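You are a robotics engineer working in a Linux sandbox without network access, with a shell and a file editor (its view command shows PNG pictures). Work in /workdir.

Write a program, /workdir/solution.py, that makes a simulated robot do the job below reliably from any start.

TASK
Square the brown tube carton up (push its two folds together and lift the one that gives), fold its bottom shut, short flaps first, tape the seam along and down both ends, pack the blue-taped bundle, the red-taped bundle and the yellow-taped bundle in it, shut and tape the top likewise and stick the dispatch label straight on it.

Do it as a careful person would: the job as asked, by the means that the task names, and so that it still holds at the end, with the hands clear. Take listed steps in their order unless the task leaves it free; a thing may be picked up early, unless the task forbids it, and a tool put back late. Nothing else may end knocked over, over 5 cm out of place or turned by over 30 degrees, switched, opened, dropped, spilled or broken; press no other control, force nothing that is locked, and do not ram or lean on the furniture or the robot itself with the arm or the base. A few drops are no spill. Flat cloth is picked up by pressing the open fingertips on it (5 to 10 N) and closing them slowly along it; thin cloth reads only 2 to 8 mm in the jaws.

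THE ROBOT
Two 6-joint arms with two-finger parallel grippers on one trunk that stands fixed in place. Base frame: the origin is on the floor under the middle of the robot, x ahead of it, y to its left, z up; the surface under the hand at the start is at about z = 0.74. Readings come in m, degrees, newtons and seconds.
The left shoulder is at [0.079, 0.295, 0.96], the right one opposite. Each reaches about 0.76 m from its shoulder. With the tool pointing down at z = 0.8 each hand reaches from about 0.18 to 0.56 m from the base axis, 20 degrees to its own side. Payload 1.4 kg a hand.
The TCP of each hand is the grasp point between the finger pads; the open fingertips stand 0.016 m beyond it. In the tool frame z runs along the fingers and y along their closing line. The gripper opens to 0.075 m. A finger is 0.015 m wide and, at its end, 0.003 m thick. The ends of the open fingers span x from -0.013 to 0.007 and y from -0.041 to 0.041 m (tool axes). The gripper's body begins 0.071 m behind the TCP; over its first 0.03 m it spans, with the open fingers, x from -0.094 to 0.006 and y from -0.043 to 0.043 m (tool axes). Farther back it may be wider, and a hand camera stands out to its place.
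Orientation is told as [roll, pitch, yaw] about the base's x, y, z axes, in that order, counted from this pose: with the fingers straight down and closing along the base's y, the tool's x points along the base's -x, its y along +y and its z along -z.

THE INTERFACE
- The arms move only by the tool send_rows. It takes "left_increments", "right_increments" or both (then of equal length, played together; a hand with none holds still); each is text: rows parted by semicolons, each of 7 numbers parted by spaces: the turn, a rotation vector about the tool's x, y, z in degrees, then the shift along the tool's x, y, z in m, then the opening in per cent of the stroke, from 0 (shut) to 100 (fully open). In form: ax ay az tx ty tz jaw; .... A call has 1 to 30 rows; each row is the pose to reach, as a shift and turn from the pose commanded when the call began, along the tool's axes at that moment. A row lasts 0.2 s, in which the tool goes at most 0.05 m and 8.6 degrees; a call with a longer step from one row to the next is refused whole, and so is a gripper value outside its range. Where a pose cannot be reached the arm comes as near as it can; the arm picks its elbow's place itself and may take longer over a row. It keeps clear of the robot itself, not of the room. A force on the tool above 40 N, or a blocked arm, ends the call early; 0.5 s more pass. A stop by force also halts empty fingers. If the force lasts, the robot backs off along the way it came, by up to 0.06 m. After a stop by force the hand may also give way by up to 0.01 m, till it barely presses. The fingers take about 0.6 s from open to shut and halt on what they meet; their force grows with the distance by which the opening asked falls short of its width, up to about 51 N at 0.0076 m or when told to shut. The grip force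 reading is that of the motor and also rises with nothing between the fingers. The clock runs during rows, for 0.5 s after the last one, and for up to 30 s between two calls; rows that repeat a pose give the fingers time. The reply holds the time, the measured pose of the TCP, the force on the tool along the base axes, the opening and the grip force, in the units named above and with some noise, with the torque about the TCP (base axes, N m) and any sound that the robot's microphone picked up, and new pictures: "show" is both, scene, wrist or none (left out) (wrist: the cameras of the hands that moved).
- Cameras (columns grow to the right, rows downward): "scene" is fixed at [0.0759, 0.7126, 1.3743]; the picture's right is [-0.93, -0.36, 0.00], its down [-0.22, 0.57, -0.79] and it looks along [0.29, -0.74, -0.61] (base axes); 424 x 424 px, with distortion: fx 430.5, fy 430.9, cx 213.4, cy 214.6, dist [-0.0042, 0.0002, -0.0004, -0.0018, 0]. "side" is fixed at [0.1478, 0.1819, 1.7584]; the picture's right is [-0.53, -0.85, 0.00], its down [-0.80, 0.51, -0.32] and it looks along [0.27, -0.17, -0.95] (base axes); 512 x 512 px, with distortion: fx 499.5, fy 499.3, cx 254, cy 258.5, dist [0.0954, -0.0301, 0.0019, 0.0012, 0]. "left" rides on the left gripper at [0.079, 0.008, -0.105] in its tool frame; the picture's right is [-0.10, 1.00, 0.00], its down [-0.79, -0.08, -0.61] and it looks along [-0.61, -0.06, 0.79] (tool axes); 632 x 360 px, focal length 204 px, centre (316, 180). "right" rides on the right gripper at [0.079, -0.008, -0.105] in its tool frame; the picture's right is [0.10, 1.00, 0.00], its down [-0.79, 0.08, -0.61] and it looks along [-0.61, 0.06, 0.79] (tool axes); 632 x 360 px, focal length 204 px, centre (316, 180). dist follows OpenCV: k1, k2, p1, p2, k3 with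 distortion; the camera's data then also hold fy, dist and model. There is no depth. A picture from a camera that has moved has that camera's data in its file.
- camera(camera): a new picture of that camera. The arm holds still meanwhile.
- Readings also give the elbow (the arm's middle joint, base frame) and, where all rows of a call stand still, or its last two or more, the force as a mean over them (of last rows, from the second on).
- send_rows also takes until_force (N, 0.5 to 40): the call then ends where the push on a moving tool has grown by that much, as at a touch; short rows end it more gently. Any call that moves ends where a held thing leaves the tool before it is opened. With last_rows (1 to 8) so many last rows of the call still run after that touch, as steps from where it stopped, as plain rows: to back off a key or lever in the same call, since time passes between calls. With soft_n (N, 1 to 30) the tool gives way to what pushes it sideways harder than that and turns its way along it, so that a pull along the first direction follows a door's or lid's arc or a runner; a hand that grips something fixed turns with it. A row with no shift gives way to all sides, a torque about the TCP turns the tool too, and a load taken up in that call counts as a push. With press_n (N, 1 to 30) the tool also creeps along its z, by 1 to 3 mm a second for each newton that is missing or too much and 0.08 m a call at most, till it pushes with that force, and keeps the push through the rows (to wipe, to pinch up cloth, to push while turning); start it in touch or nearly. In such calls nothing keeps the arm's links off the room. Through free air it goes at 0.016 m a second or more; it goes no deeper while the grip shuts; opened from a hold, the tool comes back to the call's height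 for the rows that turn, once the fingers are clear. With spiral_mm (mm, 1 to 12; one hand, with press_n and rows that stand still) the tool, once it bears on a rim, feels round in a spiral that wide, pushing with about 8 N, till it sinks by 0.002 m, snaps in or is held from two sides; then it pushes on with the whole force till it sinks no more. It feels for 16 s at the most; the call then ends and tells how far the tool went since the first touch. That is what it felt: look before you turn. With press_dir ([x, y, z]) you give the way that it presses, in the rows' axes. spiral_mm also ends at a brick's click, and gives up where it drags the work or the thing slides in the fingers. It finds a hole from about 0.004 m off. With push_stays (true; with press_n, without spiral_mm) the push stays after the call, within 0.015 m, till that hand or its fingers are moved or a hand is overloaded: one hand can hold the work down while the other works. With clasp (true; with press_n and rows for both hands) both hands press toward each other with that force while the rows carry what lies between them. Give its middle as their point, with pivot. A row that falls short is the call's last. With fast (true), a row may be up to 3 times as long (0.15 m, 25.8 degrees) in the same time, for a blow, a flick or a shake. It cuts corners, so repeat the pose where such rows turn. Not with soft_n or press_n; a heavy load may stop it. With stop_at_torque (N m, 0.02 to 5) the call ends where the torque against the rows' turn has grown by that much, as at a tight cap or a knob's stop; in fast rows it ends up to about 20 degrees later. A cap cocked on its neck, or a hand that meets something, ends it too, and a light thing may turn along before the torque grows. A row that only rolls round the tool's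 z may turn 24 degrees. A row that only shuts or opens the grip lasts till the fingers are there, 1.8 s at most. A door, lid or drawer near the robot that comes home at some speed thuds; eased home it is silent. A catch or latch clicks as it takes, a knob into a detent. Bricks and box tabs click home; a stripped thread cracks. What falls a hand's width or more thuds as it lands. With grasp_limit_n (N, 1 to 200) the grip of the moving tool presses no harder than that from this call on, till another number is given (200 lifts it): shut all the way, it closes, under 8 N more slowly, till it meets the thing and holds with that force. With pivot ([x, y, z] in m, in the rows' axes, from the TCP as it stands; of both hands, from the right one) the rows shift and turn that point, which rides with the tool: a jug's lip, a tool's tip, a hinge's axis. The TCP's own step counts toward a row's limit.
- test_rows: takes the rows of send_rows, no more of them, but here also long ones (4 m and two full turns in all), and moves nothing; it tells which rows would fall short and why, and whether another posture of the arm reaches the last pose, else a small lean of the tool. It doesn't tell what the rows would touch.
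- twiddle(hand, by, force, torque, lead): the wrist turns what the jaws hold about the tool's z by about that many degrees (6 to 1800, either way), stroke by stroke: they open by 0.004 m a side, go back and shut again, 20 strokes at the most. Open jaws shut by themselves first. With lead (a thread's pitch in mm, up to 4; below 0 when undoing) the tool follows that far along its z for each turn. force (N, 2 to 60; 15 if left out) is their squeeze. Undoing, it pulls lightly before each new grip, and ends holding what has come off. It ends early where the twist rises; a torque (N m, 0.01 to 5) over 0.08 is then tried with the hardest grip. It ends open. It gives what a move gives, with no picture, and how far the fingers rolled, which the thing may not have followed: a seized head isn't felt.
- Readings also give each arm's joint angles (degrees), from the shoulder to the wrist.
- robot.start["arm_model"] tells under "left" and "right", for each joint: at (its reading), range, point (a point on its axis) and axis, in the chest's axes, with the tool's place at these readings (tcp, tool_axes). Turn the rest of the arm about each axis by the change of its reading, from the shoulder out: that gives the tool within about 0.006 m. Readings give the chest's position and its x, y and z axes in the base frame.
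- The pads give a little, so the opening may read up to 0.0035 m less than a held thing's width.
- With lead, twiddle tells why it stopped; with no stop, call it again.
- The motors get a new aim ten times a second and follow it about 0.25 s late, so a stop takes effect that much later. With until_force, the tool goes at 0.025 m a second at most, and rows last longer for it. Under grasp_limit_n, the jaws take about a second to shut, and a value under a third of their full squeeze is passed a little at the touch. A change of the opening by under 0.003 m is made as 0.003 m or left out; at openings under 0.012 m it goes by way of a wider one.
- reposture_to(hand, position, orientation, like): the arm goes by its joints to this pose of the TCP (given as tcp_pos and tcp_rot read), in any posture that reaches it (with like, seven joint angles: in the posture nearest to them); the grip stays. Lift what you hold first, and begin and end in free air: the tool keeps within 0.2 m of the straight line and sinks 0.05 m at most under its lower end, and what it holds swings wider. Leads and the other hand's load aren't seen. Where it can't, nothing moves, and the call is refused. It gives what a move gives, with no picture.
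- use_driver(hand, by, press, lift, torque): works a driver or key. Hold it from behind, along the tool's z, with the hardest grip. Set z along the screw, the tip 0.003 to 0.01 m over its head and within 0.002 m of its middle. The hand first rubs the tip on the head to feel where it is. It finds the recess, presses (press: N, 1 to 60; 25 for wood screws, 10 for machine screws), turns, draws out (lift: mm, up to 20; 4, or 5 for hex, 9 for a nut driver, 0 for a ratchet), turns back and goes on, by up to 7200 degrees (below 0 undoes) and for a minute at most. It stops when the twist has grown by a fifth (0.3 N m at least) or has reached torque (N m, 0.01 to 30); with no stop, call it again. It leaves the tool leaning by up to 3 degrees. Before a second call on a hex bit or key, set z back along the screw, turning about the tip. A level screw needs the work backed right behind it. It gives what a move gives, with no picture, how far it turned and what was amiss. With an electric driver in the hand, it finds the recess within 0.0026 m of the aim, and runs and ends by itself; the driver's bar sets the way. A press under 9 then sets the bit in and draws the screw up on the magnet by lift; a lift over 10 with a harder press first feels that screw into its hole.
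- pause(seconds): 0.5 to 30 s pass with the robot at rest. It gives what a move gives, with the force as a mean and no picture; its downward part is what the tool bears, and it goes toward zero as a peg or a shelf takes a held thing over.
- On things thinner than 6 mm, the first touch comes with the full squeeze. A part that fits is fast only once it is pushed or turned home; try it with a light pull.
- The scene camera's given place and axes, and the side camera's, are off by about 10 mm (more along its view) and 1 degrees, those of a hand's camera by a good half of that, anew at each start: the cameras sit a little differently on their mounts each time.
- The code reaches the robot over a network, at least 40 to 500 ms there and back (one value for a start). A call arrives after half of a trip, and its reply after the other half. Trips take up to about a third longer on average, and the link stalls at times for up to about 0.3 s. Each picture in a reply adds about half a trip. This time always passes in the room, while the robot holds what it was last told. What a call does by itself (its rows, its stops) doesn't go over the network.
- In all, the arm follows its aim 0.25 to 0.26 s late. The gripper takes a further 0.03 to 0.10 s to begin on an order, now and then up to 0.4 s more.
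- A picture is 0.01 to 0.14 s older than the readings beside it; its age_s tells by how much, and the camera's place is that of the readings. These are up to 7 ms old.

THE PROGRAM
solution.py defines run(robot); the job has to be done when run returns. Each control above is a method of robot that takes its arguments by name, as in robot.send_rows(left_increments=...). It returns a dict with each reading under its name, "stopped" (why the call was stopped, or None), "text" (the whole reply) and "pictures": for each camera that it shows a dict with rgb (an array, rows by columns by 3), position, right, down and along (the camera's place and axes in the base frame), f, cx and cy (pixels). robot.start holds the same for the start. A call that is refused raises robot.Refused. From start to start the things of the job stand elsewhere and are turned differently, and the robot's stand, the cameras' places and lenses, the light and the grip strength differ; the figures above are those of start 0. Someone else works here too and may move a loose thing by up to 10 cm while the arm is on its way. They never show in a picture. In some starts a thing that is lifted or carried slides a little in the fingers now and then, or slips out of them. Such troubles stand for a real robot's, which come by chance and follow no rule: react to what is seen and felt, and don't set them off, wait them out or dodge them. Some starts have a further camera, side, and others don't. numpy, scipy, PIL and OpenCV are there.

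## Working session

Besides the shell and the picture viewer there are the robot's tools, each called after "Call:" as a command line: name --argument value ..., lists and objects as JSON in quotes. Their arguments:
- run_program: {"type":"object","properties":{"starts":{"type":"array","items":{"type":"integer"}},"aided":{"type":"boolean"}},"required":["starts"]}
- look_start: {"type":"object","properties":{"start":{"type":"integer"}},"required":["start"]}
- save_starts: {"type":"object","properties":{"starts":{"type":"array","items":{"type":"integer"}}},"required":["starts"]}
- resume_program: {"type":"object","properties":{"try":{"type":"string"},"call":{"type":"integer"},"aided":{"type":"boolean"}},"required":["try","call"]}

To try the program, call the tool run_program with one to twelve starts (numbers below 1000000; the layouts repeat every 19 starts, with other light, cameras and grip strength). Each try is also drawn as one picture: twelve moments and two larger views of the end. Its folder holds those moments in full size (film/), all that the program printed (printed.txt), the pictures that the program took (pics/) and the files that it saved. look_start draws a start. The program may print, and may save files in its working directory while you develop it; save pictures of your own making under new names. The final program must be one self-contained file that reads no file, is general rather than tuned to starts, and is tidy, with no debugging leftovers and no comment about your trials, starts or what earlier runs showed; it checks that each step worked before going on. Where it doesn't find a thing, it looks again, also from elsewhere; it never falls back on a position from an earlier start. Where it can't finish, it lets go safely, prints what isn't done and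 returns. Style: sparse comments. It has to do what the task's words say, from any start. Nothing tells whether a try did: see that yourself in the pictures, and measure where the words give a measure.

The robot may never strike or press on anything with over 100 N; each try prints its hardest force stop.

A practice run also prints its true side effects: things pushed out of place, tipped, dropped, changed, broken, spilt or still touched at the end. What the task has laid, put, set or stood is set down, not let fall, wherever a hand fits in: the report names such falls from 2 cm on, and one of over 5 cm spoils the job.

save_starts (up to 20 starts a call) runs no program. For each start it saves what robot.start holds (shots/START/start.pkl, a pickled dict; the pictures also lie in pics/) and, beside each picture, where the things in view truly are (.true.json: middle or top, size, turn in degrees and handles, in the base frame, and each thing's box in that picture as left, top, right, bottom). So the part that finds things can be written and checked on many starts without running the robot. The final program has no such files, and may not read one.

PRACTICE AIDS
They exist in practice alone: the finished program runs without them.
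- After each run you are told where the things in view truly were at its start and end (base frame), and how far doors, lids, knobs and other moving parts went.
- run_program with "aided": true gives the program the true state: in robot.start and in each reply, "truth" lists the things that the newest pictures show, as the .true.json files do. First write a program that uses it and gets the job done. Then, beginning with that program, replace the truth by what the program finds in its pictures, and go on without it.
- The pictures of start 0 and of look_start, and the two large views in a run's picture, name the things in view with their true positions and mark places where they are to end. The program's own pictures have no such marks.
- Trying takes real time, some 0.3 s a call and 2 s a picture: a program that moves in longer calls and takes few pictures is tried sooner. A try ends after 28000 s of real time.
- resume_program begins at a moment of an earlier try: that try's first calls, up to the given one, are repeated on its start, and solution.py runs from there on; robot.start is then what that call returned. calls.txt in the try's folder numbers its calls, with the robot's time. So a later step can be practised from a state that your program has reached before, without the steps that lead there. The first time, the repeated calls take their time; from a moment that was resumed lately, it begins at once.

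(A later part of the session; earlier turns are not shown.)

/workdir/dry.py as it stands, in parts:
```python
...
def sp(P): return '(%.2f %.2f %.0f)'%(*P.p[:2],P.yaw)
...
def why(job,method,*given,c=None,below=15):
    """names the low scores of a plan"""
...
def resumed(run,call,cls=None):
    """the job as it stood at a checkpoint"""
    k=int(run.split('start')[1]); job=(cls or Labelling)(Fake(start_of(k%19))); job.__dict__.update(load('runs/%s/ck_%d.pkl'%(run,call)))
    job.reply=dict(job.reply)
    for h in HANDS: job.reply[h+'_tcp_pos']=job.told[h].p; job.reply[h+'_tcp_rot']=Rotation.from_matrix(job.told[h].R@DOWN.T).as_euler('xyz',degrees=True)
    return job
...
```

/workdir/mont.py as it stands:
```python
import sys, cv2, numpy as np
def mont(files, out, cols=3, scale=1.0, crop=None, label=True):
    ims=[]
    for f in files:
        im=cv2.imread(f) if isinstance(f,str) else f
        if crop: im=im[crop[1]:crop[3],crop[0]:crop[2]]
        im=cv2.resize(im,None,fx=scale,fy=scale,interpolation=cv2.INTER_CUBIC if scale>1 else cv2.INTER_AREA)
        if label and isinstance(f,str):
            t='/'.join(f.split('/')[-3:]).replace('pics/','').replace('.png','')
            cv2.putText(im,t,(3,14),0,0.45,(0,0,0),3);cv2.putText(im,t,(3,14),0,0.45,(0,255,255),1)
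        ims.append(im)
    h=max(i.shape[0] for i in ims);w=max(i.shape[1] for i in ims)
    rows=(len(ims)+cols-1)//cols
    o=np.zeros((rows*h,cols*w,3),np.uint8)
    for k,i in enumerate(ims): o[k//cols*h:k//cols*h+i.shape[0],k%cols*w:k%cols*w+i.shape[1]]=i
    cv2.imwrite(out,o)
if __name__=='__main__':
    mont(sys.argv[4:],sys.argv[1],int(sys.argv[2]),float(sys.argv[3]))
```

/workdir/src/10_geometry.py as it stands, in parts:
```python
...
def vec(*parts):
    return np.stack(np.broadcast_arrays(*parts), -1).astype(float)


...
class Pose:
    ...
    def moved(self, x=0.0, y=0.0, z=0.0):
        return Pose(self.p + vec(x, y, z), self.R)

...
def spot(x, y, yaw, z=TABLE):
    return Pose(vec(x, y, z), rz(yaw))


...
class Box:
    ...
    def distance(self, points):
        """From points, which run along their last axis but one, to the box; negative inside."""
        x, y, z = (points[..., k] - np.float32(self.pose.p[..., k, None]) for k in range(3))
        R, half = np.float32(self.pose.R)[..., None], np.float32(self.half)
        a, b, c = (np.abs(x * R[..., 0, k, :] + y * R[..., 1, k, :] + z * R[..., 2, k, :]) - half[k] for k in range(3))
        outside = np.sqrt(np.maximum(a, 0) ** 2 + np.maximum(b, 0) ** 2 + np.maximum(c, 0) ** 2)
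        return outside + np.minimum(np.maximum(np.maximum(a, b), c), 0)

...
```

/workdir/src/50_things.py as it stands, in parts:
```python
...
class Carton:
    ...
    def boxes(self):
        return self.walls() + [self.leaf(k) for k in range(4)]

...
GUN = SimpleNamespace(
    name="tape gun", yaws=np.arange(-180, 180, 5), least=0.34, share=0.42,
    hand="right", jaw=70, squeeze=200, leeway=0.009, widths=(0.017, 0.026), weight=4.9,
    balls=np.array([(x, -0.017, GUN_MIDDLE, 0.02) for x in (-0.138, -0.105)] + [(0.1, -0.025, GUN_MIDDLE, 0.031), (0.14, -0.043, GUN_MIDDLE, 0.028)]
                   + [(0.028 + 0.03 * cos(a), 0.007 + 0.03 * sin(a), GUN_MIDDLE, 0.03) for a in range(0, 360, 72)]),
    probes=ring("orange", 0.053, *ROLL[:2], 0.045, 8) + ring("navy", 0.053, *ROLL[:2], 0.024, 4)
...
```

View /workdir/runs/159_start203/film.png

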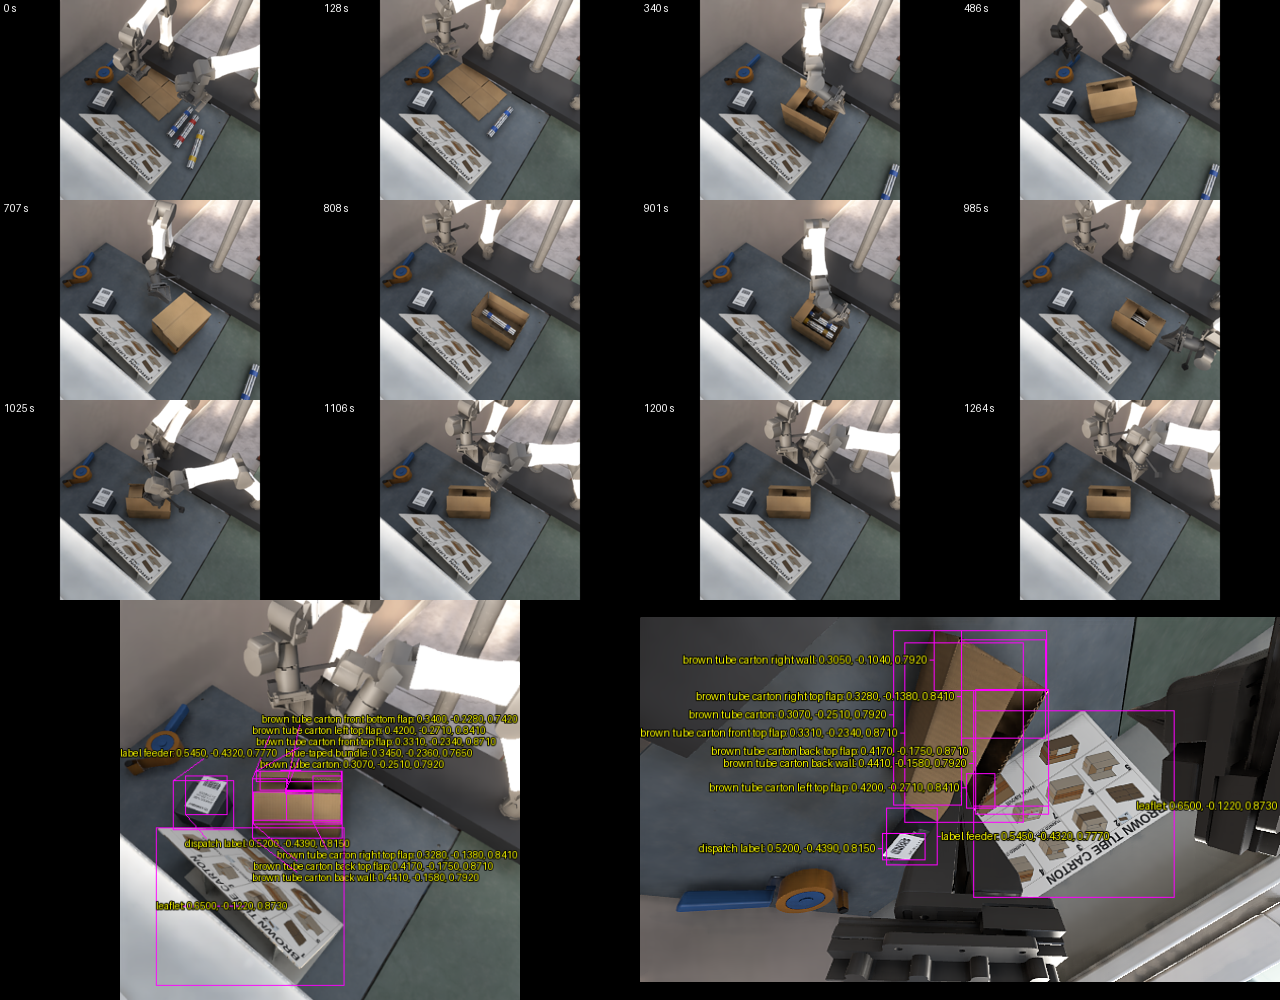

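```bash
cd /workdir && cat > t5.py <<'E'
from dry import *
import dry; dry.PARAMS=1
job=resumed('159_start203',602)
at=job.at[GUN.name]; print(sp(at), [ (sp(b.pose),b.half) for b in job.boxes['walls']], sp(job.table.pose), job.table.half)
for w in job.boxes['walls']: print('wall dist gun', w.distance(at.p[None]), 'handle', w.distance((at@vec(-0.075,-0.017,0))[None]))
print(why(job,job.turning,at,at))
print(why(job,job.turning,at,spot(0.379,-0.611,28.8)))
print(why(job,job.turning,at,at.moved(y=0.08)))
print(why(job,job.wielding,at,[8,8,8,8]))
E
./py t5.py 2>&1 | head -c 2500; cat src/20_arm.py | sed -n 60,182p
```

```text
(0.45 -0.73 19) [('(1.27 -0.27 2)', array([0.51, 2.  , 1.  ])), ('(0.47 -1.31 -88)', array([0.51, 2.  , 1.  ]))] (0.44 -0.30 2) [0.34  0.527 1.   ]
wall dist gun [0.328] handle [0.395]
wall dist gun [0.075] handle [0.037]
turning -40 [along=-0.07 lean=22.9] 1:Rreach@0=-43 1:R.23-walls1@1=-43 2:room-walls@0=9
turning -40 [along=-0.07 lean=22.9] 1:Rreach@0=-43 1:R.23-walls1@1=-43
turning -40 [along=-0.07 lean=22.9] 1:Rreach@0=-43 1:R.23-walls1@1=-43
wielding -53 [lean=-4.6] 1:Rreach@0=-51 1:R.23-walls1@1=-51 1:Rq4@0=13
    r = np.hypot(wx, wy) - 0.02 - WRIST_LINK * np.cos(pitch)
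    z = wz + WRIST_LINK * np.sin(pitch)
    d = np.hypot(r, z)
    bend = np.arccos(np.clip((d * d - UPPER ** 2 - FORE ** 2) / (2 * UPPER * FORE), -1, 0.995))
    q2 = np.arctan2(r, z) - np.arctan2(FORE * np.sin(bend), UPPER + FORE * np.cos(bend))
    q3 = bend + FORE_BEND
    q = vec(q1, q2, q3, pitch - q2 - q3 + math.pi / 2, np.arcsin(np.clip(across[2], -1, 1)), np.arctan2(across[0], across[1]))
    return wrap(np.degrees(q)), UPPER + FORE - 0.004 - d


def levers(hand, q, point):
    """The joint torques for a unit force along each base axis at a point of the tool."""
    tool, points, axes = forward(hand, q)
    return np.cross(axes, (tool @ point)[..., None, :] - points)


def strained(hand, q, force, point=TIP):
    return q + act(levers(hand, q, point), force) / STIFFNESS


def pushing(hand, pose, force, point=TIP):
    """The command under which the soft arm stands at this pose while it pushes with this force."""
    return tool_at(hand, strained(hand, solve(hand, pose)[0], force, point))


def sag(hand, q):
    """How far the links bend under their own weight, which the readings do not show."""
    tool, points, axes = forward(hand, q)
    middles = (points[..., 1:5, :] + points[..., 2:, :]) / 2
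    centres = np.concatenate([middles, (tool @ vec(-0.03, 0, -0.1))[..., None, :]], -2)
    weights = np.triu(np.tile(vec(13.7, 9.8, 4.5, 3.9, 8.8), (6, 1)), -1)
    arms = np.cross(axes[..., None, :], centres[..., None, :, :] - points[..., None, :])[..., 2]
    return -(arms * weights).sum(-1) * LINK_GIVE


# ---------------------------------------------------------------- room to move

FINGER = np.array([(-0.003, 0, 0.009, 0.007), (-0.008, 0.001, -0.008, 0.011), (-0.022, 0.004, -0.026, 0.014),
                   (-0.044, 0.008, -0.045, 0.015), (-0.010, 0.008, -0.050, 0.015), (-0.080, 0.013, -0.058, 0.012)])
HAND = np.array([(x, y, -0.086, 0.016) for x in (-0.079, -0.044, -0.009) for y in (-0.034, 0.034)]
                + [(-0.044, 0, -0.125, 0.034), (0.04, 0, -0.122, 0.01), (0.087, 0, -0.113, 0.019)])
WRIST = np.array([(0.074, 0, 0, 0.036), (0.08, 0, 0.03, 0.03), (0.071, 0, 0.065, 0.037)])
FOREARM = np.array([(0.248, 0, 0.057, 0.05), (0.2, 0, 0.062, 0.043), (0.15, 0, 0.066, 0.037), (0.1, 0, 0.06, 0.038), (0.032, 0, 0.054, 0.066)])
UPPER_ARM = np.array([(0, 0, 0.26, 0.047), (0, 0, 0.18, 0.058), (0, 0, 0.1, 0.055), (0, 0, 0.03, 0.06)])
FINGERS, GRIPPER = 2 * len(FINGER), 2 * len(FINGER) + len(HAND)
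NOTHING = np.zeros((0, 4))
ARM_GAP = 0.008
SWEEP = vec(7, 7, 6, 4.5, 3.5, 2)
TABLE_TOP = Box(Pose(), (-1, -2, TABLE - 1), (2, 2, TABLE))
TRUNK = [Box(Pose(), (-0.06, -0.41, 0.775), (0.18, 0.41, 0.835)), Box(Pose(), (-0.082, -0.035, 0.8), (-0.012, 0.035, 1.8))] + [
    Box(Pose(root), (-0.057, -0.057, -0.13), (0.057, 0.057, 0.048)) for root in ROOT.values()]
# The robot keeps its arms farther off the top of its beam than off the front.
GUARDED = [Box(Pose(), (-0.06, -0.41, 0.775), (0.16, 0.41, 0.862)), *TRUNK]


class Stance:
    """An arm at some joint angles, as balls that fill its fingers, its hand, what it holds and its links."""

    def __init__(self, hand, q, jaw=0.0, held=NOTHING, reach=1.0):
        self.hand, self.q, self.reach = hand, q, reach
        tool, points, _ = forward(hand, q)
        finger, base = FINGER + vec(0, jaw * STROKE / 200, 0, 0), rz(q[..., 0])
        links = [(tool.p, tool.R, np.vstack([finger, finger * vec(1, -1, 1, 1), HAND, held])),
                 (points[..., 3, :], base @ ry(q[..., 1:4].sum(-1) - 90), WRIST),
                 (points[..., 2, :], base @ ry(q[..., 1:3].sum(-1) - 90), FOREARM), (points[..., 1, :], base @ ry(q[..., 1]), UPPER_ARM)]
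        centres = np.concatenate([p[..., None, :] + balls[:, :3] @ flip(R) for p, R, balls in links], -2)
        self.centres = np.moveaxis(np.ascontiguousarray(np.moveaxis(centres, -1, 0), np.float32), 0, -1)
        self.radii = np.float32(np.concatenate([balls[:, 3] for _, _, balls in links]))

    def gap(self, box, first=0):
        return 1000 * (box.distance(self.centres[..., first:-3, :]) - self.radii[first:-3]).min(-1)

    def apart(self, other):
        a, b = np.ascontiguousarray(self.centres), other.centres
        gaps = -2 * a @ np.ascontiguousarray(flip(b))
        gaps += (a * a).sum(-1)[..., None] + 1e-6
        gaps += (b * b).sum(-1)[..., None, :]
        np.sqrt(gaps, out=gaps)
        gaps -= self.radii[:, None] + other.radii
        return 1000 * (gaps.reshape(*gaps.shape[:-2], -1).min(-1) - ARM_GAP)


def route(clearance, a, b, gap):
    """Joint angles that lead from a to b clear of everything, or None. A tree of short legs grows from each end."""
    rng, ends = np.random.default_rng(gap), [(q, clearance(q) - 2) for q in (a, b)]

    def far(u, v):
        return norm((u - v) * SWEEP)

    def free(q):
        return clearance(q) > np.minimum(gap, np.minimum(*[there + 0.1 * far(q, end) for end, there in ends]))

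    def open_between(u, v):
        return free(np.linspace(u, v, 2 + int(far(u, v) / 6))).all()

    def back(nodes, parents, k):
        return [nodes[k], *back(nodes, parents, parents[k])] if k else [nodes[0]]

    def tightened(way):
        ahead, way = [point for u, v in zip(way, way[1:]) for point in ((u + v) / 2, v)], way[:1]
        while ahead:
            skip = next((n for n in range(len(ahead) - 1, 0, -1) if open_between(way[-1], ahead[n])), 0)
            way, ahead = [*way, ahead[skip]], ahead[skip + 1:]
        return way

    if open_between(a, b):
        return [a, b]
    trees = [(a[None], [0]), (b[None], [0])]
    for step in range(160):
        (nodes, parents), (others, _) = trees[step % 2], trees[1 - step % 2]
        wanted = np.arange(len(others))[-16:]
        strays = np.vstack([nodes, others])[rng.integers(len(nodes) + len(others), size=32)] + rng.normal(size=(32, 6)) * rng.choice((30, 90), (32, 1)) / SWEEP
        aims = np.vstack([others[wanted], strays])
        nearest = far(aims[:, None], nodes).argmin(1)
        length = far(aims, nodes[nearest])
        legs = nodes[nearest] + (aims - nodes[nearest]) * (np.minimum(1, 90 / (length + 1e-9)) * column(*np.arange(1, 16) / 15))[..., None]
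        reached = np.cumprod(free(legs), 0).sum(0)
        for k in np.flatnonzero(((reached == 15) & (length < 90))[:len(wanted)]):
            way = back(nodes, parents, nearest[k])[::-1] + back(*trees[1 - step % 2], wanted[k])
            return tightened(tightened(tightened(way)[::-1])[::-1])[::-1 if step % 2 else 1]
        grown = np.flatnonzero(reached > 2)
        trees[step % 2] = np.vstack([nodes, legs[reached[grown] - 1, grown]]), [*parents, *nearest[grown]]
    return None
```

```bash
cd /workdir && cat src/40_sight.py; cat go.py; ls dev
```

```text
# ---------------------------------------------------------------- sight

CARD_COLOUR = vec(166, 136, 98)
TINTS = {
    "card": lambda r, g, b, s: np.minimum((r - b) / s - 0.055, 0.33 - (r - b) / s) / 0.06,
    "white": lambda r, g, b, s: np.minimum((b - 125) / 50, (0.09 - np.abs(r - b) / s) / 0.03),
    "dull white": lambda r, g, b, s: np.minimum((b - 95) / 40, (0.09 - np.abs(r - b) / s) / 0.03),
    "orange": lambda r, g, b, s: np.minimum((r - b) / s - 0.22, (r - g) / s - 0.085) / 0.05,
    "red": lambda r, g, b, s: np.minimum((r - g) / s - 0.1, (r - g - 2.5 * (g - b)) / s - 0.02) / 0.05,
    "yellow": lambda r, g, b, s: np.minimum((g - b - 1.3 * (r - g)) / s - 0.025, (r - b) / s - 0.065) / 0.03,
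    "green": lambda r, g, b, s: np.minimum((2 * g - r - b) / s - 0.025, (g - np.maximum(r, b)) / s + 0.014) / 0.016,
    "blue": lambda r, g, b, s: np.minimum(((b - r) / s - 0.075) / 0.06, (b - 95) / 30),
    "navy": lambda r, g, b, s: ((b - r) / s - 0.13) / 0.08,
}


def slab(pose, low, high):
    return pose @ np.array([(x, y, z) for x in (low[0], high[0]) for y in (low[1], high[1]) for z in (low[2], high[2])])


def drum(pose, radius, low, high, sides=20):
    turns = np.arange(sides) * 360 / sides
    return pose @ np.vstack([vec(radius * cos(turns), radius * sin(turns), z) for z in (low, high)])


def gripper_solids(width):
    """The gripper as its own camera sees it, in tool axes."""
    finger = np.array([(0.007, -0.002, 0.017), (-0.01, -0.002, 0.017), (0.007, 0.004, 0.017), (0.006, 0.013, -0.02),
                       (0.006, -0.002, -0.07), (0.006, 0.024, -0.058), (0.006, 0.02, -0.072), (-0.055, -0.002, -0.052)])
    return [(finger + vec(0, width / 2, 0)) * vec(1, side, 1) for side in (1, -1)] + [
        slab(Pose(), (-0.09, -0.046, -0.12), (0.007, 0.046, -0.063))]


def pick(image, spots, outside=0.0):
    spots = np.float32(spots)
    return cv2.remap(image, spots[..., 0], spots[..., 1], cv2.INTER_LINEAR, borderValue=outside)


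class View:
    """A picture, the place of its camera, and what hides things in it."""

    def __init__(self, camera, picture, readings, widths):
        self.camera, self.raw, self.readings, self.widths = camera, picture["rgb"], readings, widths
        u, _, v = np.linalg.svd(np.column_stack([picture["right"], picture["down"], picture["along"]]))
        self.pose = self.given = Pose(picture["position"], u @ v)
        self.mount = readings[camera].inv() @ self.given if camera in HANDS else None
        self.focal = vec(picture["f"], picture.get("fy", picture["f"]))
        self.centre = vec(picture["cx"], picture["cy"]) - 0.5
        self.dist = picture.get("dist")
        self.size = self.raw.shape[:2]

    def develop(self, gain, balls, boxes, solids):
        self.gain, self.tints = np.float32(gain), {}
        rows, columns = np.mgrid[1.5:self.size[0]:4, 1.5:self.size[1]:4]
        rays = unit(vec((columns - self.centre[0]) / self.focal[0], (rows - self.centre[1]) / self.focal[1], 1)) @ self.pose.R.T
        offsets = balls[:, :3] - self.pose.p
        along = rays @ offsets.T
        front = np.where((along > 0) & (norm(offsets) ** 2 - along ** 2 < balls[:, 3] ** 2), along, 9).min(-1)
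        for box in boxes:
            front = np.minimum(front, box.hit(self.pose.p, rays))
        front[self.paint(solids, 4) > 0] = 0
        self.front = cv2.erode(np.float32(front), np.ones((3, 3), np.uint8))

    def project(self, points, pose=None):
        pose = pose or self.pose
        local = (points - pose.p) @ pose.R
        xy = local[..., :2] / np.maximum(local[..., 2:], 0.005)
        if self.dist is not None:
            k1, k2, p1, p2, k3 = self.dist
            x, y = xy[..., 0], xy[..., 1]
            r = np.minimum(x * x + y * y, 0.7)
            grow = 1 + r * (k1 + r * (k2 + r * k3))
            xy = vec(x * grow + 2 * p1 * x * y + p2 * (r + 2 * x * x), y * grow + p1 * (r + 2 * y * y) + 2 * p2 * x * y)
        return xy * self.focal + self.centre

    def depth(self, points):
        return (points - self.pose.p) @ self.pose.R[:, 2]

    def sees(self, points):
        spots = self.project(points)
        inside = ((spots > 3) & (spots < vec(*self.size[::-1]) - 4)).all(-1) & (self.depth(points) > 0.02)
        cells = np.where(inside[..., None], spots // 4, 0).astype(int)
        return inside & (norm(points - self.pose.p) < self.front[cells[..., 1], cells[..., 0]] + 0.01)

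    def paint(self, solids, shrink=1):
        mask = np.zeros([math.ceil((n - (shrink - 1) / 2) / shrink) for n in self.size], np.uint8)
        for solid in solids:
            depth = self.depth(solid) - 0.01
            if (depth < 0).any():
                cuts = [a + (b - a) * da / (da - db) for a, da in zip(solid, depth) for b, db in zip(solid, depth) if da > 0 > db]
                solid = np.array([*solid[depth > 0], *cuts])
            if len(solid):
                spots = (self.project(solid) + 0.5) / shrink - 0.5
                cv2.fillConvexPoly(mask, cv2.convexHull(np.int32(spots * 16)), 1, shift=4)
        return mask

    def tint(self, colour):
        """For each pixel, how surely it has that colour."""
        if colour not in self.tints:
            r, g, b = np.moveaxis(cv2.GaussianBlur(self.raw * self.gain, (0, 0), 0.7), -1, 0)
            self.tints[colour] = np.uint8(255 * np.clip(TINTS.get(colour, colour)(r, g, b, r + g + b + 30), 0, 1))
        return self.tints[colour] / np.float32(255)


def evidence(views, colour, points):
    """For an array of points, from -1 to 1: how surely the cameras see that colour there."""
    total = weights = 0
    for view in views:
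        rays = points - view.pose.p
        weight = view.sees(points) * np.abs(rays[..., 2]) / norm(rays) ** 3
        total = total + weight * (2 * pick(view.tint(colour), view.project(points)) - 1)
        weights = weights + weight
    return total / (weights + 0.05)


CELL = 0.005
PLAN = vec(*np.meshgrid(np.arange(0, 1.0, CELL), np.arange(-0.85, 0.85, CELL), indexing="ij"), 0)


def find(views, probes, yaws, allowed=True):
    """The place on the table, and its score, where some probes (colour, x, y, z, weight) fit best."""
    pad, (rows, columns) = 80, PLAN.shape[:2]
    maps = {key: np.pad(np.float32(evidence(views, key[0], PLAN + UP * (TABLE + key[1]))), pad)
            for key in {(colour, z) for colour, _, _, z, _ in probes}}
    best = (-np.inf, None)
    for yaw in yaws:
        total = np.where(allowed, np.zeros((rows, columns), np.float32), -np.inf)
        for colour, x, y, z, weight in probes:
            i, j = np.round(rz(yaw)[:2, :2] @ (x, y) / CELL).astype(int) + pad
            total += weight * maps[colour, z][i:i + rows, j:j + columns]
        total = cv2.blur(np.maximum(total, -1000), (3, 3))
        if total.max() > best[0]:
            best = total.max(), (*PLAN[np.unravel_index(total.argmax(), total.shape)][:2], yaw)
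    return np.array(best[1]), best[0] / sum(abs(probe[4]) for probe in probes)


def outline(view, solids, step=4.0):
    """Points on the outline of some convex solids: two corners, the share between them, and the outward normal."""
    first, found = 0, []
    for solid in solids:
        spots, ahead = view.project(solid), np.flatnonzero(view.depth(solid) > 0.012)
        if len(ahead) > 2:
            hull = ahead[cv2.convexHull(np.float32(spots[ahead]), returnPoints=False).ravel()]
            for i, j in zip(hull, np.roll(hull, -1)):
                along = spots[j] - spots[i]
                length = math.hypot(*along)
                count = min(int(length / step + 0.6), 100)
                found += [(first + i, first + j, (k + 0.5) / count, along[1] / length, -along[0] / length) for k in range(count)]
        first += len(solid)
    found = np.array(found).reshape(-1, 5)
    if not len(found):
        return found
    points = between(np.vstack(solids), found)
    covered = pick(view.paint(solids), (view.project(points) + 2.5 * found[:, 3:])[None])[0] > 0
    return found[view.sees(points) & ~covered]


def between(corners, samples):
    a, b = corners[samples[:, 0].astype(int)], corners[samples[:, 1].astype(int)]
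    return a + samples[:, 2:3] * (b - a)


def seek(view, colour, spots, normals, reach):
    """How far along each normal the colour ends, and how clearly."""
    t = np.arange(-reach - 3, reach + 3.01, 0.5)
    profile = pick(view.tint(colour), spots[:, None] + t[:, None] * normals[:, None], np.nan)
    side = 6 if reach > 5 else 4
    step = np.nan_to_num(cv2.filter2D(profile, -1, np.float32([[1] * side + [0] + [-1] * side]) / side)[:, 6:-6])
    best = (step * (1 - 0.3 * (t[6:-6] / reach) ** 2)).argmax(1)
    shift, clear = t[6:-6][best], step[np.arange(len(best)), best]
    t = np.arange(-2.5, 2.51, 0.5)
    colours = pick(view.raw, spots[:, None] + (shift[:, None] + t)[..., None] * normals[:, None]) * view.gain
    inner, outer = colours[:, :2].mean(1), colours[:, -2:].mean(1)
    share = np.einsum("ntc,nc->nt", colours - outer[:, None], inner - outer) / (((inner - outer) ** 2).sum(1)[:, None] + 1)
    return shift + 0.5 * (np.clip(share, 0, 1).sum(1) - len(t) / 2), clear


def adjust(model, start, spread, views, reaches=(16, 8, 4, 3), cameras=None, usual=None, finest=0.0):
    """Fits a model's outlines to pictures. model(values) gives (colour, solids) pairs, cameras(values) the views' poses.

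    Misses count in pixels, but close to a camera in no finer steps than the finest length."""
    spread = np.array(spread, float)
    start, x = (np.array(start, float), np.zeros(len(start))) if usual is None else (usual, (start - usual) / spread)
    poses_at = lambda x: cameras(start + x * spread) if cameras else [view.pose for view in views]
    for reach in reaches:
        marks, tried = [], np.zeros(len(views))
        shapes = model(start + x * spread)
        for k, (view, pose) in enumerate(zip(views, poses_at(x))):
            view.pose = pose
            for n, (colour, solids) in enumerate(shapes):
                samples = outline(view, solids)
                if len(samples):
                    points = between(np.vstack(solids), samples)
                    spots, grain = view.project(points), np.maximum(1, finest * view.focal[0] / view.depth(points))[:, None]
                    shift, clear = seek(view, colour, spots, samples[:, 3:] * grain, reach)
                    samples[:, 3:] /= grain
                    marks.append((k, n, samples[clear > 0.4], ((spots * samples[:, 3:]).sum(1) + shift)[clear > 0.4]))
                    tried[k] += len(samples)

        def misses(x):
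            corners, poses = [np.vstack(solids) for _, solids in model(start + x * spread)], poses_at(x)
            return np.concatenate([np.zeros(0)] + [(views[k].project(between(corners[n], samples), poses[k]) * samples[:, 3:]).sum(1)
                                                   - edge for k, n, samples, edge in marks])

        miss = misses(x)
        slope = np.column_stack([(misses(x + d) - miss) / 0.001 for d in 0.001 * np.eye(len(x))])
        change = np.zeros(len(x))
        for scale in np.geomspace(reach, max(reach / 6, 1.0), 8):
            weight = 1 / (1 + ((miss + slope @ change) / scale) ** 2) ** 2 / (3 * scale) ** 2
            normal = slope.T @ (slope * weight[:, None]) + np.eye(len(x))
            change = -np.linalg.solve(normal, slope.T @ (weight * miss) + x)
        x = x + change
    owners = np.array([k for k, _, samples, _ in marks for _ in samples], int)
    matched = np.bincount(owners[np.abs(misses(x)) < 2.5], minlength=len(views))
    return SimpleNamespace(values=start + x * spread, doubt=np.sqrt(np.diag(np.linalg.inv(normal))) * spread,
                           matched=matched.sum(), share=matched.sum() / max(tried.sum(), 1), shares=(matched + 3) / (tried + 4))


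def overlap(views, colour, solids):
    """How much more of a model's silhouette lies on its colour than off it."""
    total = 0.0
    for view in views:
        shown = view.front > norm(np.vstack(solids).mean(0) - view.pose.p)
        total += ((2 * view.tint(colour)[1::4, 1::4][:len(shown), :shown.shape[1]] - 1) * shown * view.paint(solids, 4)).sum()
    return total
"""go.py 'stage;stage' [TRY CALL] ['stage;stage' TRY CALL ...]: builds a dev solution.py"""
import os,sys,glob,base64,zlib,re,py_compile
ALL='survey;clear_table;square_up;stand_up;close;job.turn_over(job.packing);pack;close;stick;finish'
def stages(s):
    s=s.replace('ALL',ALL)
    for k in range(12,0,-1): s=s.replace('FROM%d'%k,';'.join(ALL.split(';')[k:]))
    return s.split(';')
src=''.join(open(f).read() for f in sorted(glob.glob('src/*.py'))); job=re.findall(r'^class (\w+)',src,re.M)[-1]
a=sys.argv[1:]; cases=[]
if len(a)==1: cases=[(0.0,stages(a[0]),0,'')]
for s,run,call in zip(a[::3],a[1::3],a[2::3]):
    t=[float(l.split()[1]) for l in open('runs/%s/calls.txt'%run) if l.split()[0]==call][0]
    cases.append((t,stages(s),int(call),base64.b64encode(zlib.compress(open(glob.glob('runs/%s/**/ck_%s.pkl'%(run,call),recursive=True)[0],'rb').read())).decode()))
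open('solution.py','w').write(src+open('dev/dev.py').read()+open('dev/runner.py').read()+(open(os.environ['EXP']).read() if 'EXP' in os.environ else '')+'VERBOSE=%s\nCHUNK=%s\nSHOW=%r\n'%(os.environ.get('V',1),os.environ.get('CHUNK',0),os.environ.get('SHOW',''))+'JOB=%s\nCASES=%r\n'%(job,cases))
py_compile.compile('solution.py',doraise=True)
dev.py
guard.py
runner.py
survey.py
```

```bash
cd /workdir && cat dev/runner.py | head -80; ls runs/159_start199/pics | sed -n '1,400p' | grep -E '^(44[0-9]|45[0-9]|49[0-9])' | tr '\n' ' '; ls runs/159_start199 | grep '^v_' | tr '\n' ' '; ls runs/146_start97 | grep '^[vc]' | tr '\n' ' '
```

```text
import traceback, os, re
def sp(P): return "(%.3f %.3f %.1f)" % (*P.p[:2], P.yaw)
def sc(c): return "%s%s c%.0f f%s" % (type(c).__name__[0], sp(c.at), c.corner, np.round(c.flaps).astype(int))
def tru(name):
    t = TRUTH.get(name); return "" if not t else "true(%.3f %.3f %.3f %.1f)" % (*t["centre"], t["yaw"])
BEFORE = {}
def changes():
    out = []
    for n, t in sorted(TRUTH.items()):
        if "now" in t and "back wall" not in n and "right wall" not in n: k, v = "".join(w[0] for w in n.split()[3:5]), np.array([t["now"]]); lim = 1.5
        elif "yaw" in t and "inside" not in n and "leaflet" not in n: k, v = n.split()[-1][:3] if "bundle" not in n else n[0], np.array([*np.multiply(t["centre"], 1000), 2 * t["yaw"]]); lim = 2
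        else: continue
        if k not in BEFORE or np.abs(BEFORE[k] - v).max() > lim:
            BEFORE[k] = v; out.append(k + ("%.0f" % v[0] if len(v) == 1 else "(%.0f %.0f %.0f %.0f)" % (*v[:3], v[3] / 2)))
    return " ".join(out)
def overlay(name, views, shapes):
    ims = []
    for v in views:
        im = np.uint8(np.clip((v.raw * v.gain)[..., ::-1], 0, 255)).copy()
        for col, sol in shapes:
            s = outline(v, sol)
            if len(s):
                for p in v.project(between(np.vstack(sol), s)): cv2.circle(im, tuple(np.round(p).astype(int)), 1, (0, 255, 0), -1)
        ims.append(cv2.resize(im, None, fx=360 / im.shape[0], fy=360 / im.shape[0]))
    cv2.imwrite(name + ".jpg", np.hstack(ims))
def instrument(job, robot):
    cls = type(job); last = {}
    def wrap_(name, before=None, after=None):
        f = getattr(cls, name)
        def g(self, *a, **k):
            if before: before(name, a, k)
            t = time.process_time()
            try: r = f(self, *a, **k)
            except Trouble as e:
                if not getattr(e, "seen", 0): log("%4d  TROUBLE in %s: %s" % (robot.n, name, str(e)[:60])); e.seen = 1
                raise
            if after: after(name, a, r, time.process_time() - t)
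            return r
        setattr(cls, name, g)
    def checkpoint(name, a, k):
        log("%4d %s %s  t=%.0f" % (robot.n, name.upper(), " ".join(sp(x) if isinstance(x, Pose) else getattr(x, "name", str(x)[:20]) for x in a), robot.t))
        save("ck_%d.pkl" % robot.n, state_of(job))
    def shot(name, a, r, t): last.setdefault("v", []).extend(r)
    def fresh(name, a, k): last["v"] = []
    def fitted(name, a, r, t): last["fit"] = r; last.setdefault("shares", []).append(float(round(r.share, 2)))
    def seen(name, a, r, t):
        log("%4d   %s %s %s share %s n %d %s" % (robot.n, name, r, sc(job.carton), last.pop("shares")[-8:], last["fit"].matched, tru("brown tube carton")))
        overlay("o_%04d" % robot.n, last["v"][-4:], job.carton.shapes()); save("v_%d.pkl" % robot.n, plain(last["v"]))
    def checked(name, a, r, t):
        n = {"label": "dispatch label", "tape gun": "blue tape gun"}.get(a[0].name, a[0].name.replace(" ", "-taped "))
        log("%4d   %s %s %s %s %s" % (robot.n, name, a[0].name, r, sp(job.at[a[0].name]), tru(n)))
        overlay("o_%04d" % robot.n, last["v"][-4:], a[0].shapes(job.at[a[0].name]))
    def gripped(name, a, r, t):
        th = a[0]; at = job.tool(th.hand) @ job.grips[th.name].inv(); n = {"tape gun": "blue tape gun"}.get(th.name, th.name.replace(" ", "-taped "))
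        log("%4d   grip %s %s share %.2f n %d est %s %s tilt %s" % (robot.n, th.name, np.round(r.values * (1000, 1000, 1000, 1, 1, 1), 1), r.share, r.matched, np.round(at @ vec(0, 0, 0.029 if th is GUN else 0.0175), 3), tru(n), TRUTH.get(n, {}).get("tilt")))
        overlay("o_%04d" % robot.n, last["v"][-4:], th.shapes(at))
    def result(name, a, r, t): log("%4d   %s %s" % (robot.n, name, sp(r) if isinstance(r, Pose) else (np.round(r.values, 3), round(r.share, 2)) if hasattr(r, "values") else r), tru("dispatch label") if "label" in name else "")
    adjust_ = adjust
    def adjusted(*a, **k): r = adjust_(*a, **k); last["fits"] = last.get("fits", [])[-4:] + [r]; return r
    globals()["adjust"] = adjusted; check_grip = cls.check_grip
    def regripped(self, th, *h):
        try: return check_grip(self, th, *h)
        except Trouble:
            log("%4d   fits %s" % (robot.n, [(np.round(r.values * (1000, 1000, 1000, 1, 1, 1))[::2].tolist(), round(float(r.share), 2), int(r.matched)) for r in last["fits"] if len(r.values) == 6])); save("v_%d.pkl" % robot.n, plain(last["v"])); save("ck_%d.pkl" % robot.n, state_of(job)); raise
    cls.check_grip = regripped
    wrap_("check_grip", fresh, gripped)
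    for name in ("taped", "shows_inside", "label_shows", "label_in_hand"): wrap_(name, None, result)
    def planned(name, a, r, t): log("%4d   plan %s %.0f [%s] %.1fs" % (robot.n, a[0].__name__, r.ease, " ".join("%s=%.3g" % kv for kv in vars(r.c).items() if kv[0] != "ease"), t))
    def spotted(name, a, r, t): log("%4d   spot %s %.0f %.1fs" % (robot.n, sp(r[0]), r[1], t))
    send = cls.send
    def told(self, rows, again=2, **o):
        count = len(next(iter(rows.values()))); step = (CHUNK if last.get("drawing") or not TAPE_ONLY else 0) or count
        for i in range(0, count, step):
            try: send(self, {h: r[i:i + step] for h, r in rows.items()}, again, **o, **(dict(show=SHOW) if CHUNK and SHOW and not last.get("going") else {}))
            finally:
                for th in (GUN, *BUNDLES):
                    t = TRUTH.get({"tape gun": "blue tape gun"}.get(th.name, th.name.replace(" ", "-taped ")))
                    if th.name not in self.grips or not t or t["n"] != robot.n: last.pop(th.name, 0) if th.name not in self.grips else 0; continue
                    p = 1000 * (self.tool(th.hand).inv() @ np.array(t["centre"])); w = 1000 * self.width(th.hand)
                    p0, w0 = last.setdefault(th.name, (p, w))
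444_left.json 444_left.png 446_left.json 446_left.png 447_scene.json 447_scene.png 448_side.json 448_side.png 449_left.json 449_left.png 455_left.json 455_left.png 458_left.json 458_left.png 459_scene.json 459_scene.png 490_scene.json 490_scene.png 491_side.json 491_side.png 499_left.json 499_left.png v_110.pkl v_118.pkl v_125.pkl v_145.pkl v_152.pkl v_165.pkl v_169.pkl v_178.pkl v_183.pkl v_189.pkl v_195.pkl v_201.pkl v_208.pkl v_221.pkl v_227.pkl v_238.pkl v_243.pkl v_251.pkl v_256.pkl v_261.pkl v_267.pkl v_274.pkl v_280.pkl v_300.pkl v_327.pkl v_360.pkl v_367.pkl v_374.pkl v_381.pkl v_390.pkl v_396.pkl v_405.pkl v_421.pkl v_442.pkl v_457.pkl v_476.pkl v_492.pkl v_504.pkl v_514.pkl v_520.pkl v_530.pkl v_536.pkl v_542.pkl v_548.pkl v_554.pkl v_561.pkl v_577.pkl v_584.pkl v_600.pkl v_607.pkl v_624.pkl v_630.pkl v_638.pkl v_644.pkl v_651.pkl v_668.pkl v_675.pkl v_691.pkl v_698.pkl v_survey.pkl calls.txt ck_0.pkl ck_1012.pkl ck_102.pkl ck_1028.pkl ck_1045.pkl ck_117.pkl ck_141.pkl ck_160.pkl ck_173.pkl ck_178.pkl ck_186.pkl ck_193.pkl ck_202.pkl ck_209.pkl ck_218.pkl ck_248.pkl ck_255.pkl ck_264.pkl ck_272.pkl ck_281.pkl ck_297.pkl ck_313.pkl ck_321.pkl ck_329.pkl ck_345.pkl ck_356.pkl ck_362.pkl ck_371.pkl ck_382.pkl ck_401.pkl ck_422.pkl ck_439.pkl ck_458.pkl ck_471.pkl ck_49.pkl ck_498.pkl ck_567.pkl ck_581.pkl ck_603.pkl ck_618.pkl ck_639.pkl ck_652.pkl ck_663.pkl ck_68.pkl ck_685.pkl ck_701.pkl ck_715.pkl ck_737.pkl ck_748.pkl ck_761.pkl ck_800.pkl ck_811.pkl ck_823.pkl ck_843.pkl ck_85.pkl ck_860.pkl ck_890.pkl ck_904.pkl ck_915.pkl ck_979.pkl ck_994.pkl v_1005.pkl v_110.pkl v_117.pkl v_124.pkl v_141.pkl v_148.pkl v_160.pkl v_164.pkl v_173.pkl v_178.pkl v_186.pkl v_191.pkl v_202.pkl v_207.pkl v_218.pkl v_224.pkl v_232.pkl v_237.pkl v_242.pkl v_248.pkl v_253.pkl v_264.pkl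 v_269.pkl v_281.pkl v_287.pkl v_297.pkl v_303.pkl v_313.pkl v_318.pkl v_329.pkl v_335.pkl v_345.pkl v_350.pkl v_356.pkl v_362.pkl v_371.pkl v_376.pkl v_382.pkl v_387.pkl v_395.pkl v_401.pkl v_409.pkl v_422.pkl v_428.pkl v_439.pkl v_444.pkl v_452.pkl v_458.pkl v_465.pkl v_471.pkl v_506.pkl v_533.pkl v_567.pkl v_574.pkl v_581.pkl v_588.pkl v_597.pkl v_603.pkl v_609.pkl v_618.pkl v_652.pkl v_663.pkl v_685.pkl v_699.pkl v_714.pkl v_730.pkl v_761.pkl v_793.pkl v_805.pkl v_811.pkl v_817.pkl v_823.pkl v_830.pkl v_843.pkl v_849.pkl v_860.pkl v_866.pkl v_874.pkl v_879.pkl v_884.pkl v_890.pkl v_898.pkl v_904.pkl v_923.pkl v_979.pkl v_survey.pkl 
```

```bash
cd /workdir && sed -n 80,140p dev/runner.py; ls runs/146_start97/pics | grep -E '^(69[0-9]|70[0-9]|71[0-9]|73[0-9]|74[0-9])' | grep png | tr '\n' ' '; python3 mont.py v/a.png 2 1 runs/159_start199/pics/446_left.png runs/159_start199/pics/449_left.png runs/159_start199/pics/459_scene.png runs/159_start199/pics/499_left.png; grep -n '^ *4[45][0-9] ' runs/159_start199/calls.txt | cut -c1-100
```

```text
                    p0, w0 = last.setdefault(th.name, (p, w))
                    if 1.5 < abs(w - w0) < 6 or w < 10: log("%4d   SLID %s %s w%.1f -> %s w%.1f" % (robot.n, th.name, p0.round(), w0, p.round(), w)); last[th.name] = (p, w)
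                if VERBOSE and last.get("drawing") and GUN.name in self.grips:
                    g, b = TRUTH["blue tape gun"], dict(TRUTH["brown tube carton"]); b["top"] = min([b["centre"] + rz(b["yaw"]) @ (0, s, 0) for s in (0.0818, -0.0818)], key=lambda p: norm(p - self.carton.at.p)); est = self.tool("right") @ self.grips[GUN.name].inv()
                    n = est.R[:, 2]; v = np.subtract(g["centre"], g["handles"][0]); v = unit(v - n * (v @ n)); R = np.column_stack([v, np.cross(n, v), n]) @ rz(-10.38)
                    F = spot(*b["top"][:2], self.carton.at.yaw + wrap(b["yaw"] - self.carton.at.yaw, 180), self.carton.frame.p[2]); G = F.inv() @ Pose(g["centre"], R); E = self.carton.frame.inv() @ est
                    hh = lambda G: np.degrees(np.arctan2(-G.R[2, 0], -G.R[0, 0]))
                    log("%4d     true %s h%.0f n%s | est %s h%.0f | f%s" % (robot.n, np.round(1000 * (G @ ROLLER)).astype(int), hh(G), np.round(np.degrees(G.R[::2, 2])).astype(int), np.round(1000 * (E @ NOSE)).astype(int), hh(E),
                        np.round(F.R.T @ self.felt("right", self.grips[GUN.name].inv() @ NOSE), 1)), "l%s %s r%s" % (np.round(1000 * (F.inv() @ self.tool("left") @ TIP)).astype(int), np.round(F.R.T @ self.felt("left"), 1), np.round(F.R.T @ self.reply["right_force"], 1)), re.sub(r"gun\(.*?\)", "", changes()))
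                elif VERBOSE and not last.get("going"):
                    log("%4d     " % robot.n + " ".join("%s%s f%s r%.0f w%.1f" % (h[0].upper(), "[%.0f %.0f %.1f]" % tuple(1000 * (self.tool(h) @ TIP)), np.round(self.felt(h), 1), norm(self.reply[h + "_force"]), 1000 * self.width(h)) for h in rows),
                        changes())
    cls.send = told; go = cls.go
    def going(self, *a, **k):
        last["going"] = 1
        try: go(self, *a, **k)
        finally: last["going"] = 0
    cls.go = going
    draw = cls.draw
    def drawing(self, *a, **k):
        last["drawing"] = 1
        try: return draw(self, *a, **k)
        finally: last["drawing"] = 0
    cls.draw = drawing
    for name in CHECKPOINTS:
        if hasattr(cls, name): wrap_(name, checkpoint)
    def surveyed(name, a, r, t): log("  ".join("%s %s" % (n, sp(p)) for n, p in job.at.items()))
    def keep(name, a, r, t): save("v_survey.pkl", plain(a[0]))
    def spied(name, a, r, t): save("v_survey.pkl", plain(a[1])) if "footing" not in vars(job) and a[0] is LEAFLET or a[0].name not in job.at and r is None else 0
    wrap_("survey", None, surveyed); wrap_("map_table", None, keep); wrap_("spy", None, spied); wrap_("shoot", None, shot); wrap_("fit", None, fitted); wrap_("inspect", fresh, seen); wrap_("locate", fresh, seen)
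    wrap_("check", fresh, checked); wrap_("best", None, planned); wrap_("best_spot", None, spotted); wrap_("go"); wrap_("stand_by"); wrap_("move")
TAPE_ONLY = 1
CHECKPOINTS = "lay_tape survey park open_up slide crack square stand crease trap roll_in haul flatten spread turn_gun tape shift topple put_in stick take_label lay_label wipe free_hands drag finish".split()
def run(robot):
    _, STAGES, FIRST, STATE = min(CASES, key=lambda c: abs(c[0] - robot.start['time_s']))
    robot = Spy(robot, FIRST); job = JOB(robot)
    if STATE: job.__dict__.update(unpack(pickle.loads(zlib.decompress(base64.b64decode(STATE)))))
    instrument(job, robot); t = time.process_time()
    try:
        for stage in STAGES:
            log("%4d == %s" % (robot.n, stage)); save("ck_%d.pkl" % robot.n, state_of(job)); exec(stage if "(" in stage else "job.%s()" % stage)
    except Trouble as e: print("TROUBLE", stage, e)
    except Exception: print(traceback.format_exc()[-900:])
    log("%4d END t=%.0f cpu=%.0f MB=%.0f" % (robot.n, robot.t, time.process_time() - t, __import__("resource").getrusage(0).ru_maxrss / 1e3)); save("ck_%d.pkl" % robot.n, state_of(job)); save("truth.pkl", TRUTH)
691_left.png 700_left.png 701_scene.png 702_side.png 705_left.png 706_scene.png 707_side.png 709_left.png 711_right.png 712_scene.png 713_side.png 716_left.png 717_scene.png 718_side.png 734_right.png 735_scene.png 736_side.png 738_left.png 740_right.png 741_scene.png 742_side.png 743_left.png 747_left.png 748_scene.png 749_side.png 440:440 839.0 s camera
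441:441 839.4 s camera
442:442 839.8 s camera
443:443 840.3 s camera
444:444 845.2 s send_rows
445:445 846.1 s reposture_to
446:446 847.1 s reposture_to
447:447 848.1 s send_rows
448:448 849.3 s send_rows
449:449 849.5 s camera
450:450 849.9 s camera
451:451 850.3 s camera
452:452 852.3 s send_rows
453:453 852.5 s camera
454:454 855.1 s send_rows
455:455 855.4 s camera
456:456 855.7 s camera
457:457 856.1 s camera
458:458 857.1 s camera
459:459 860.6 s send_rows
```

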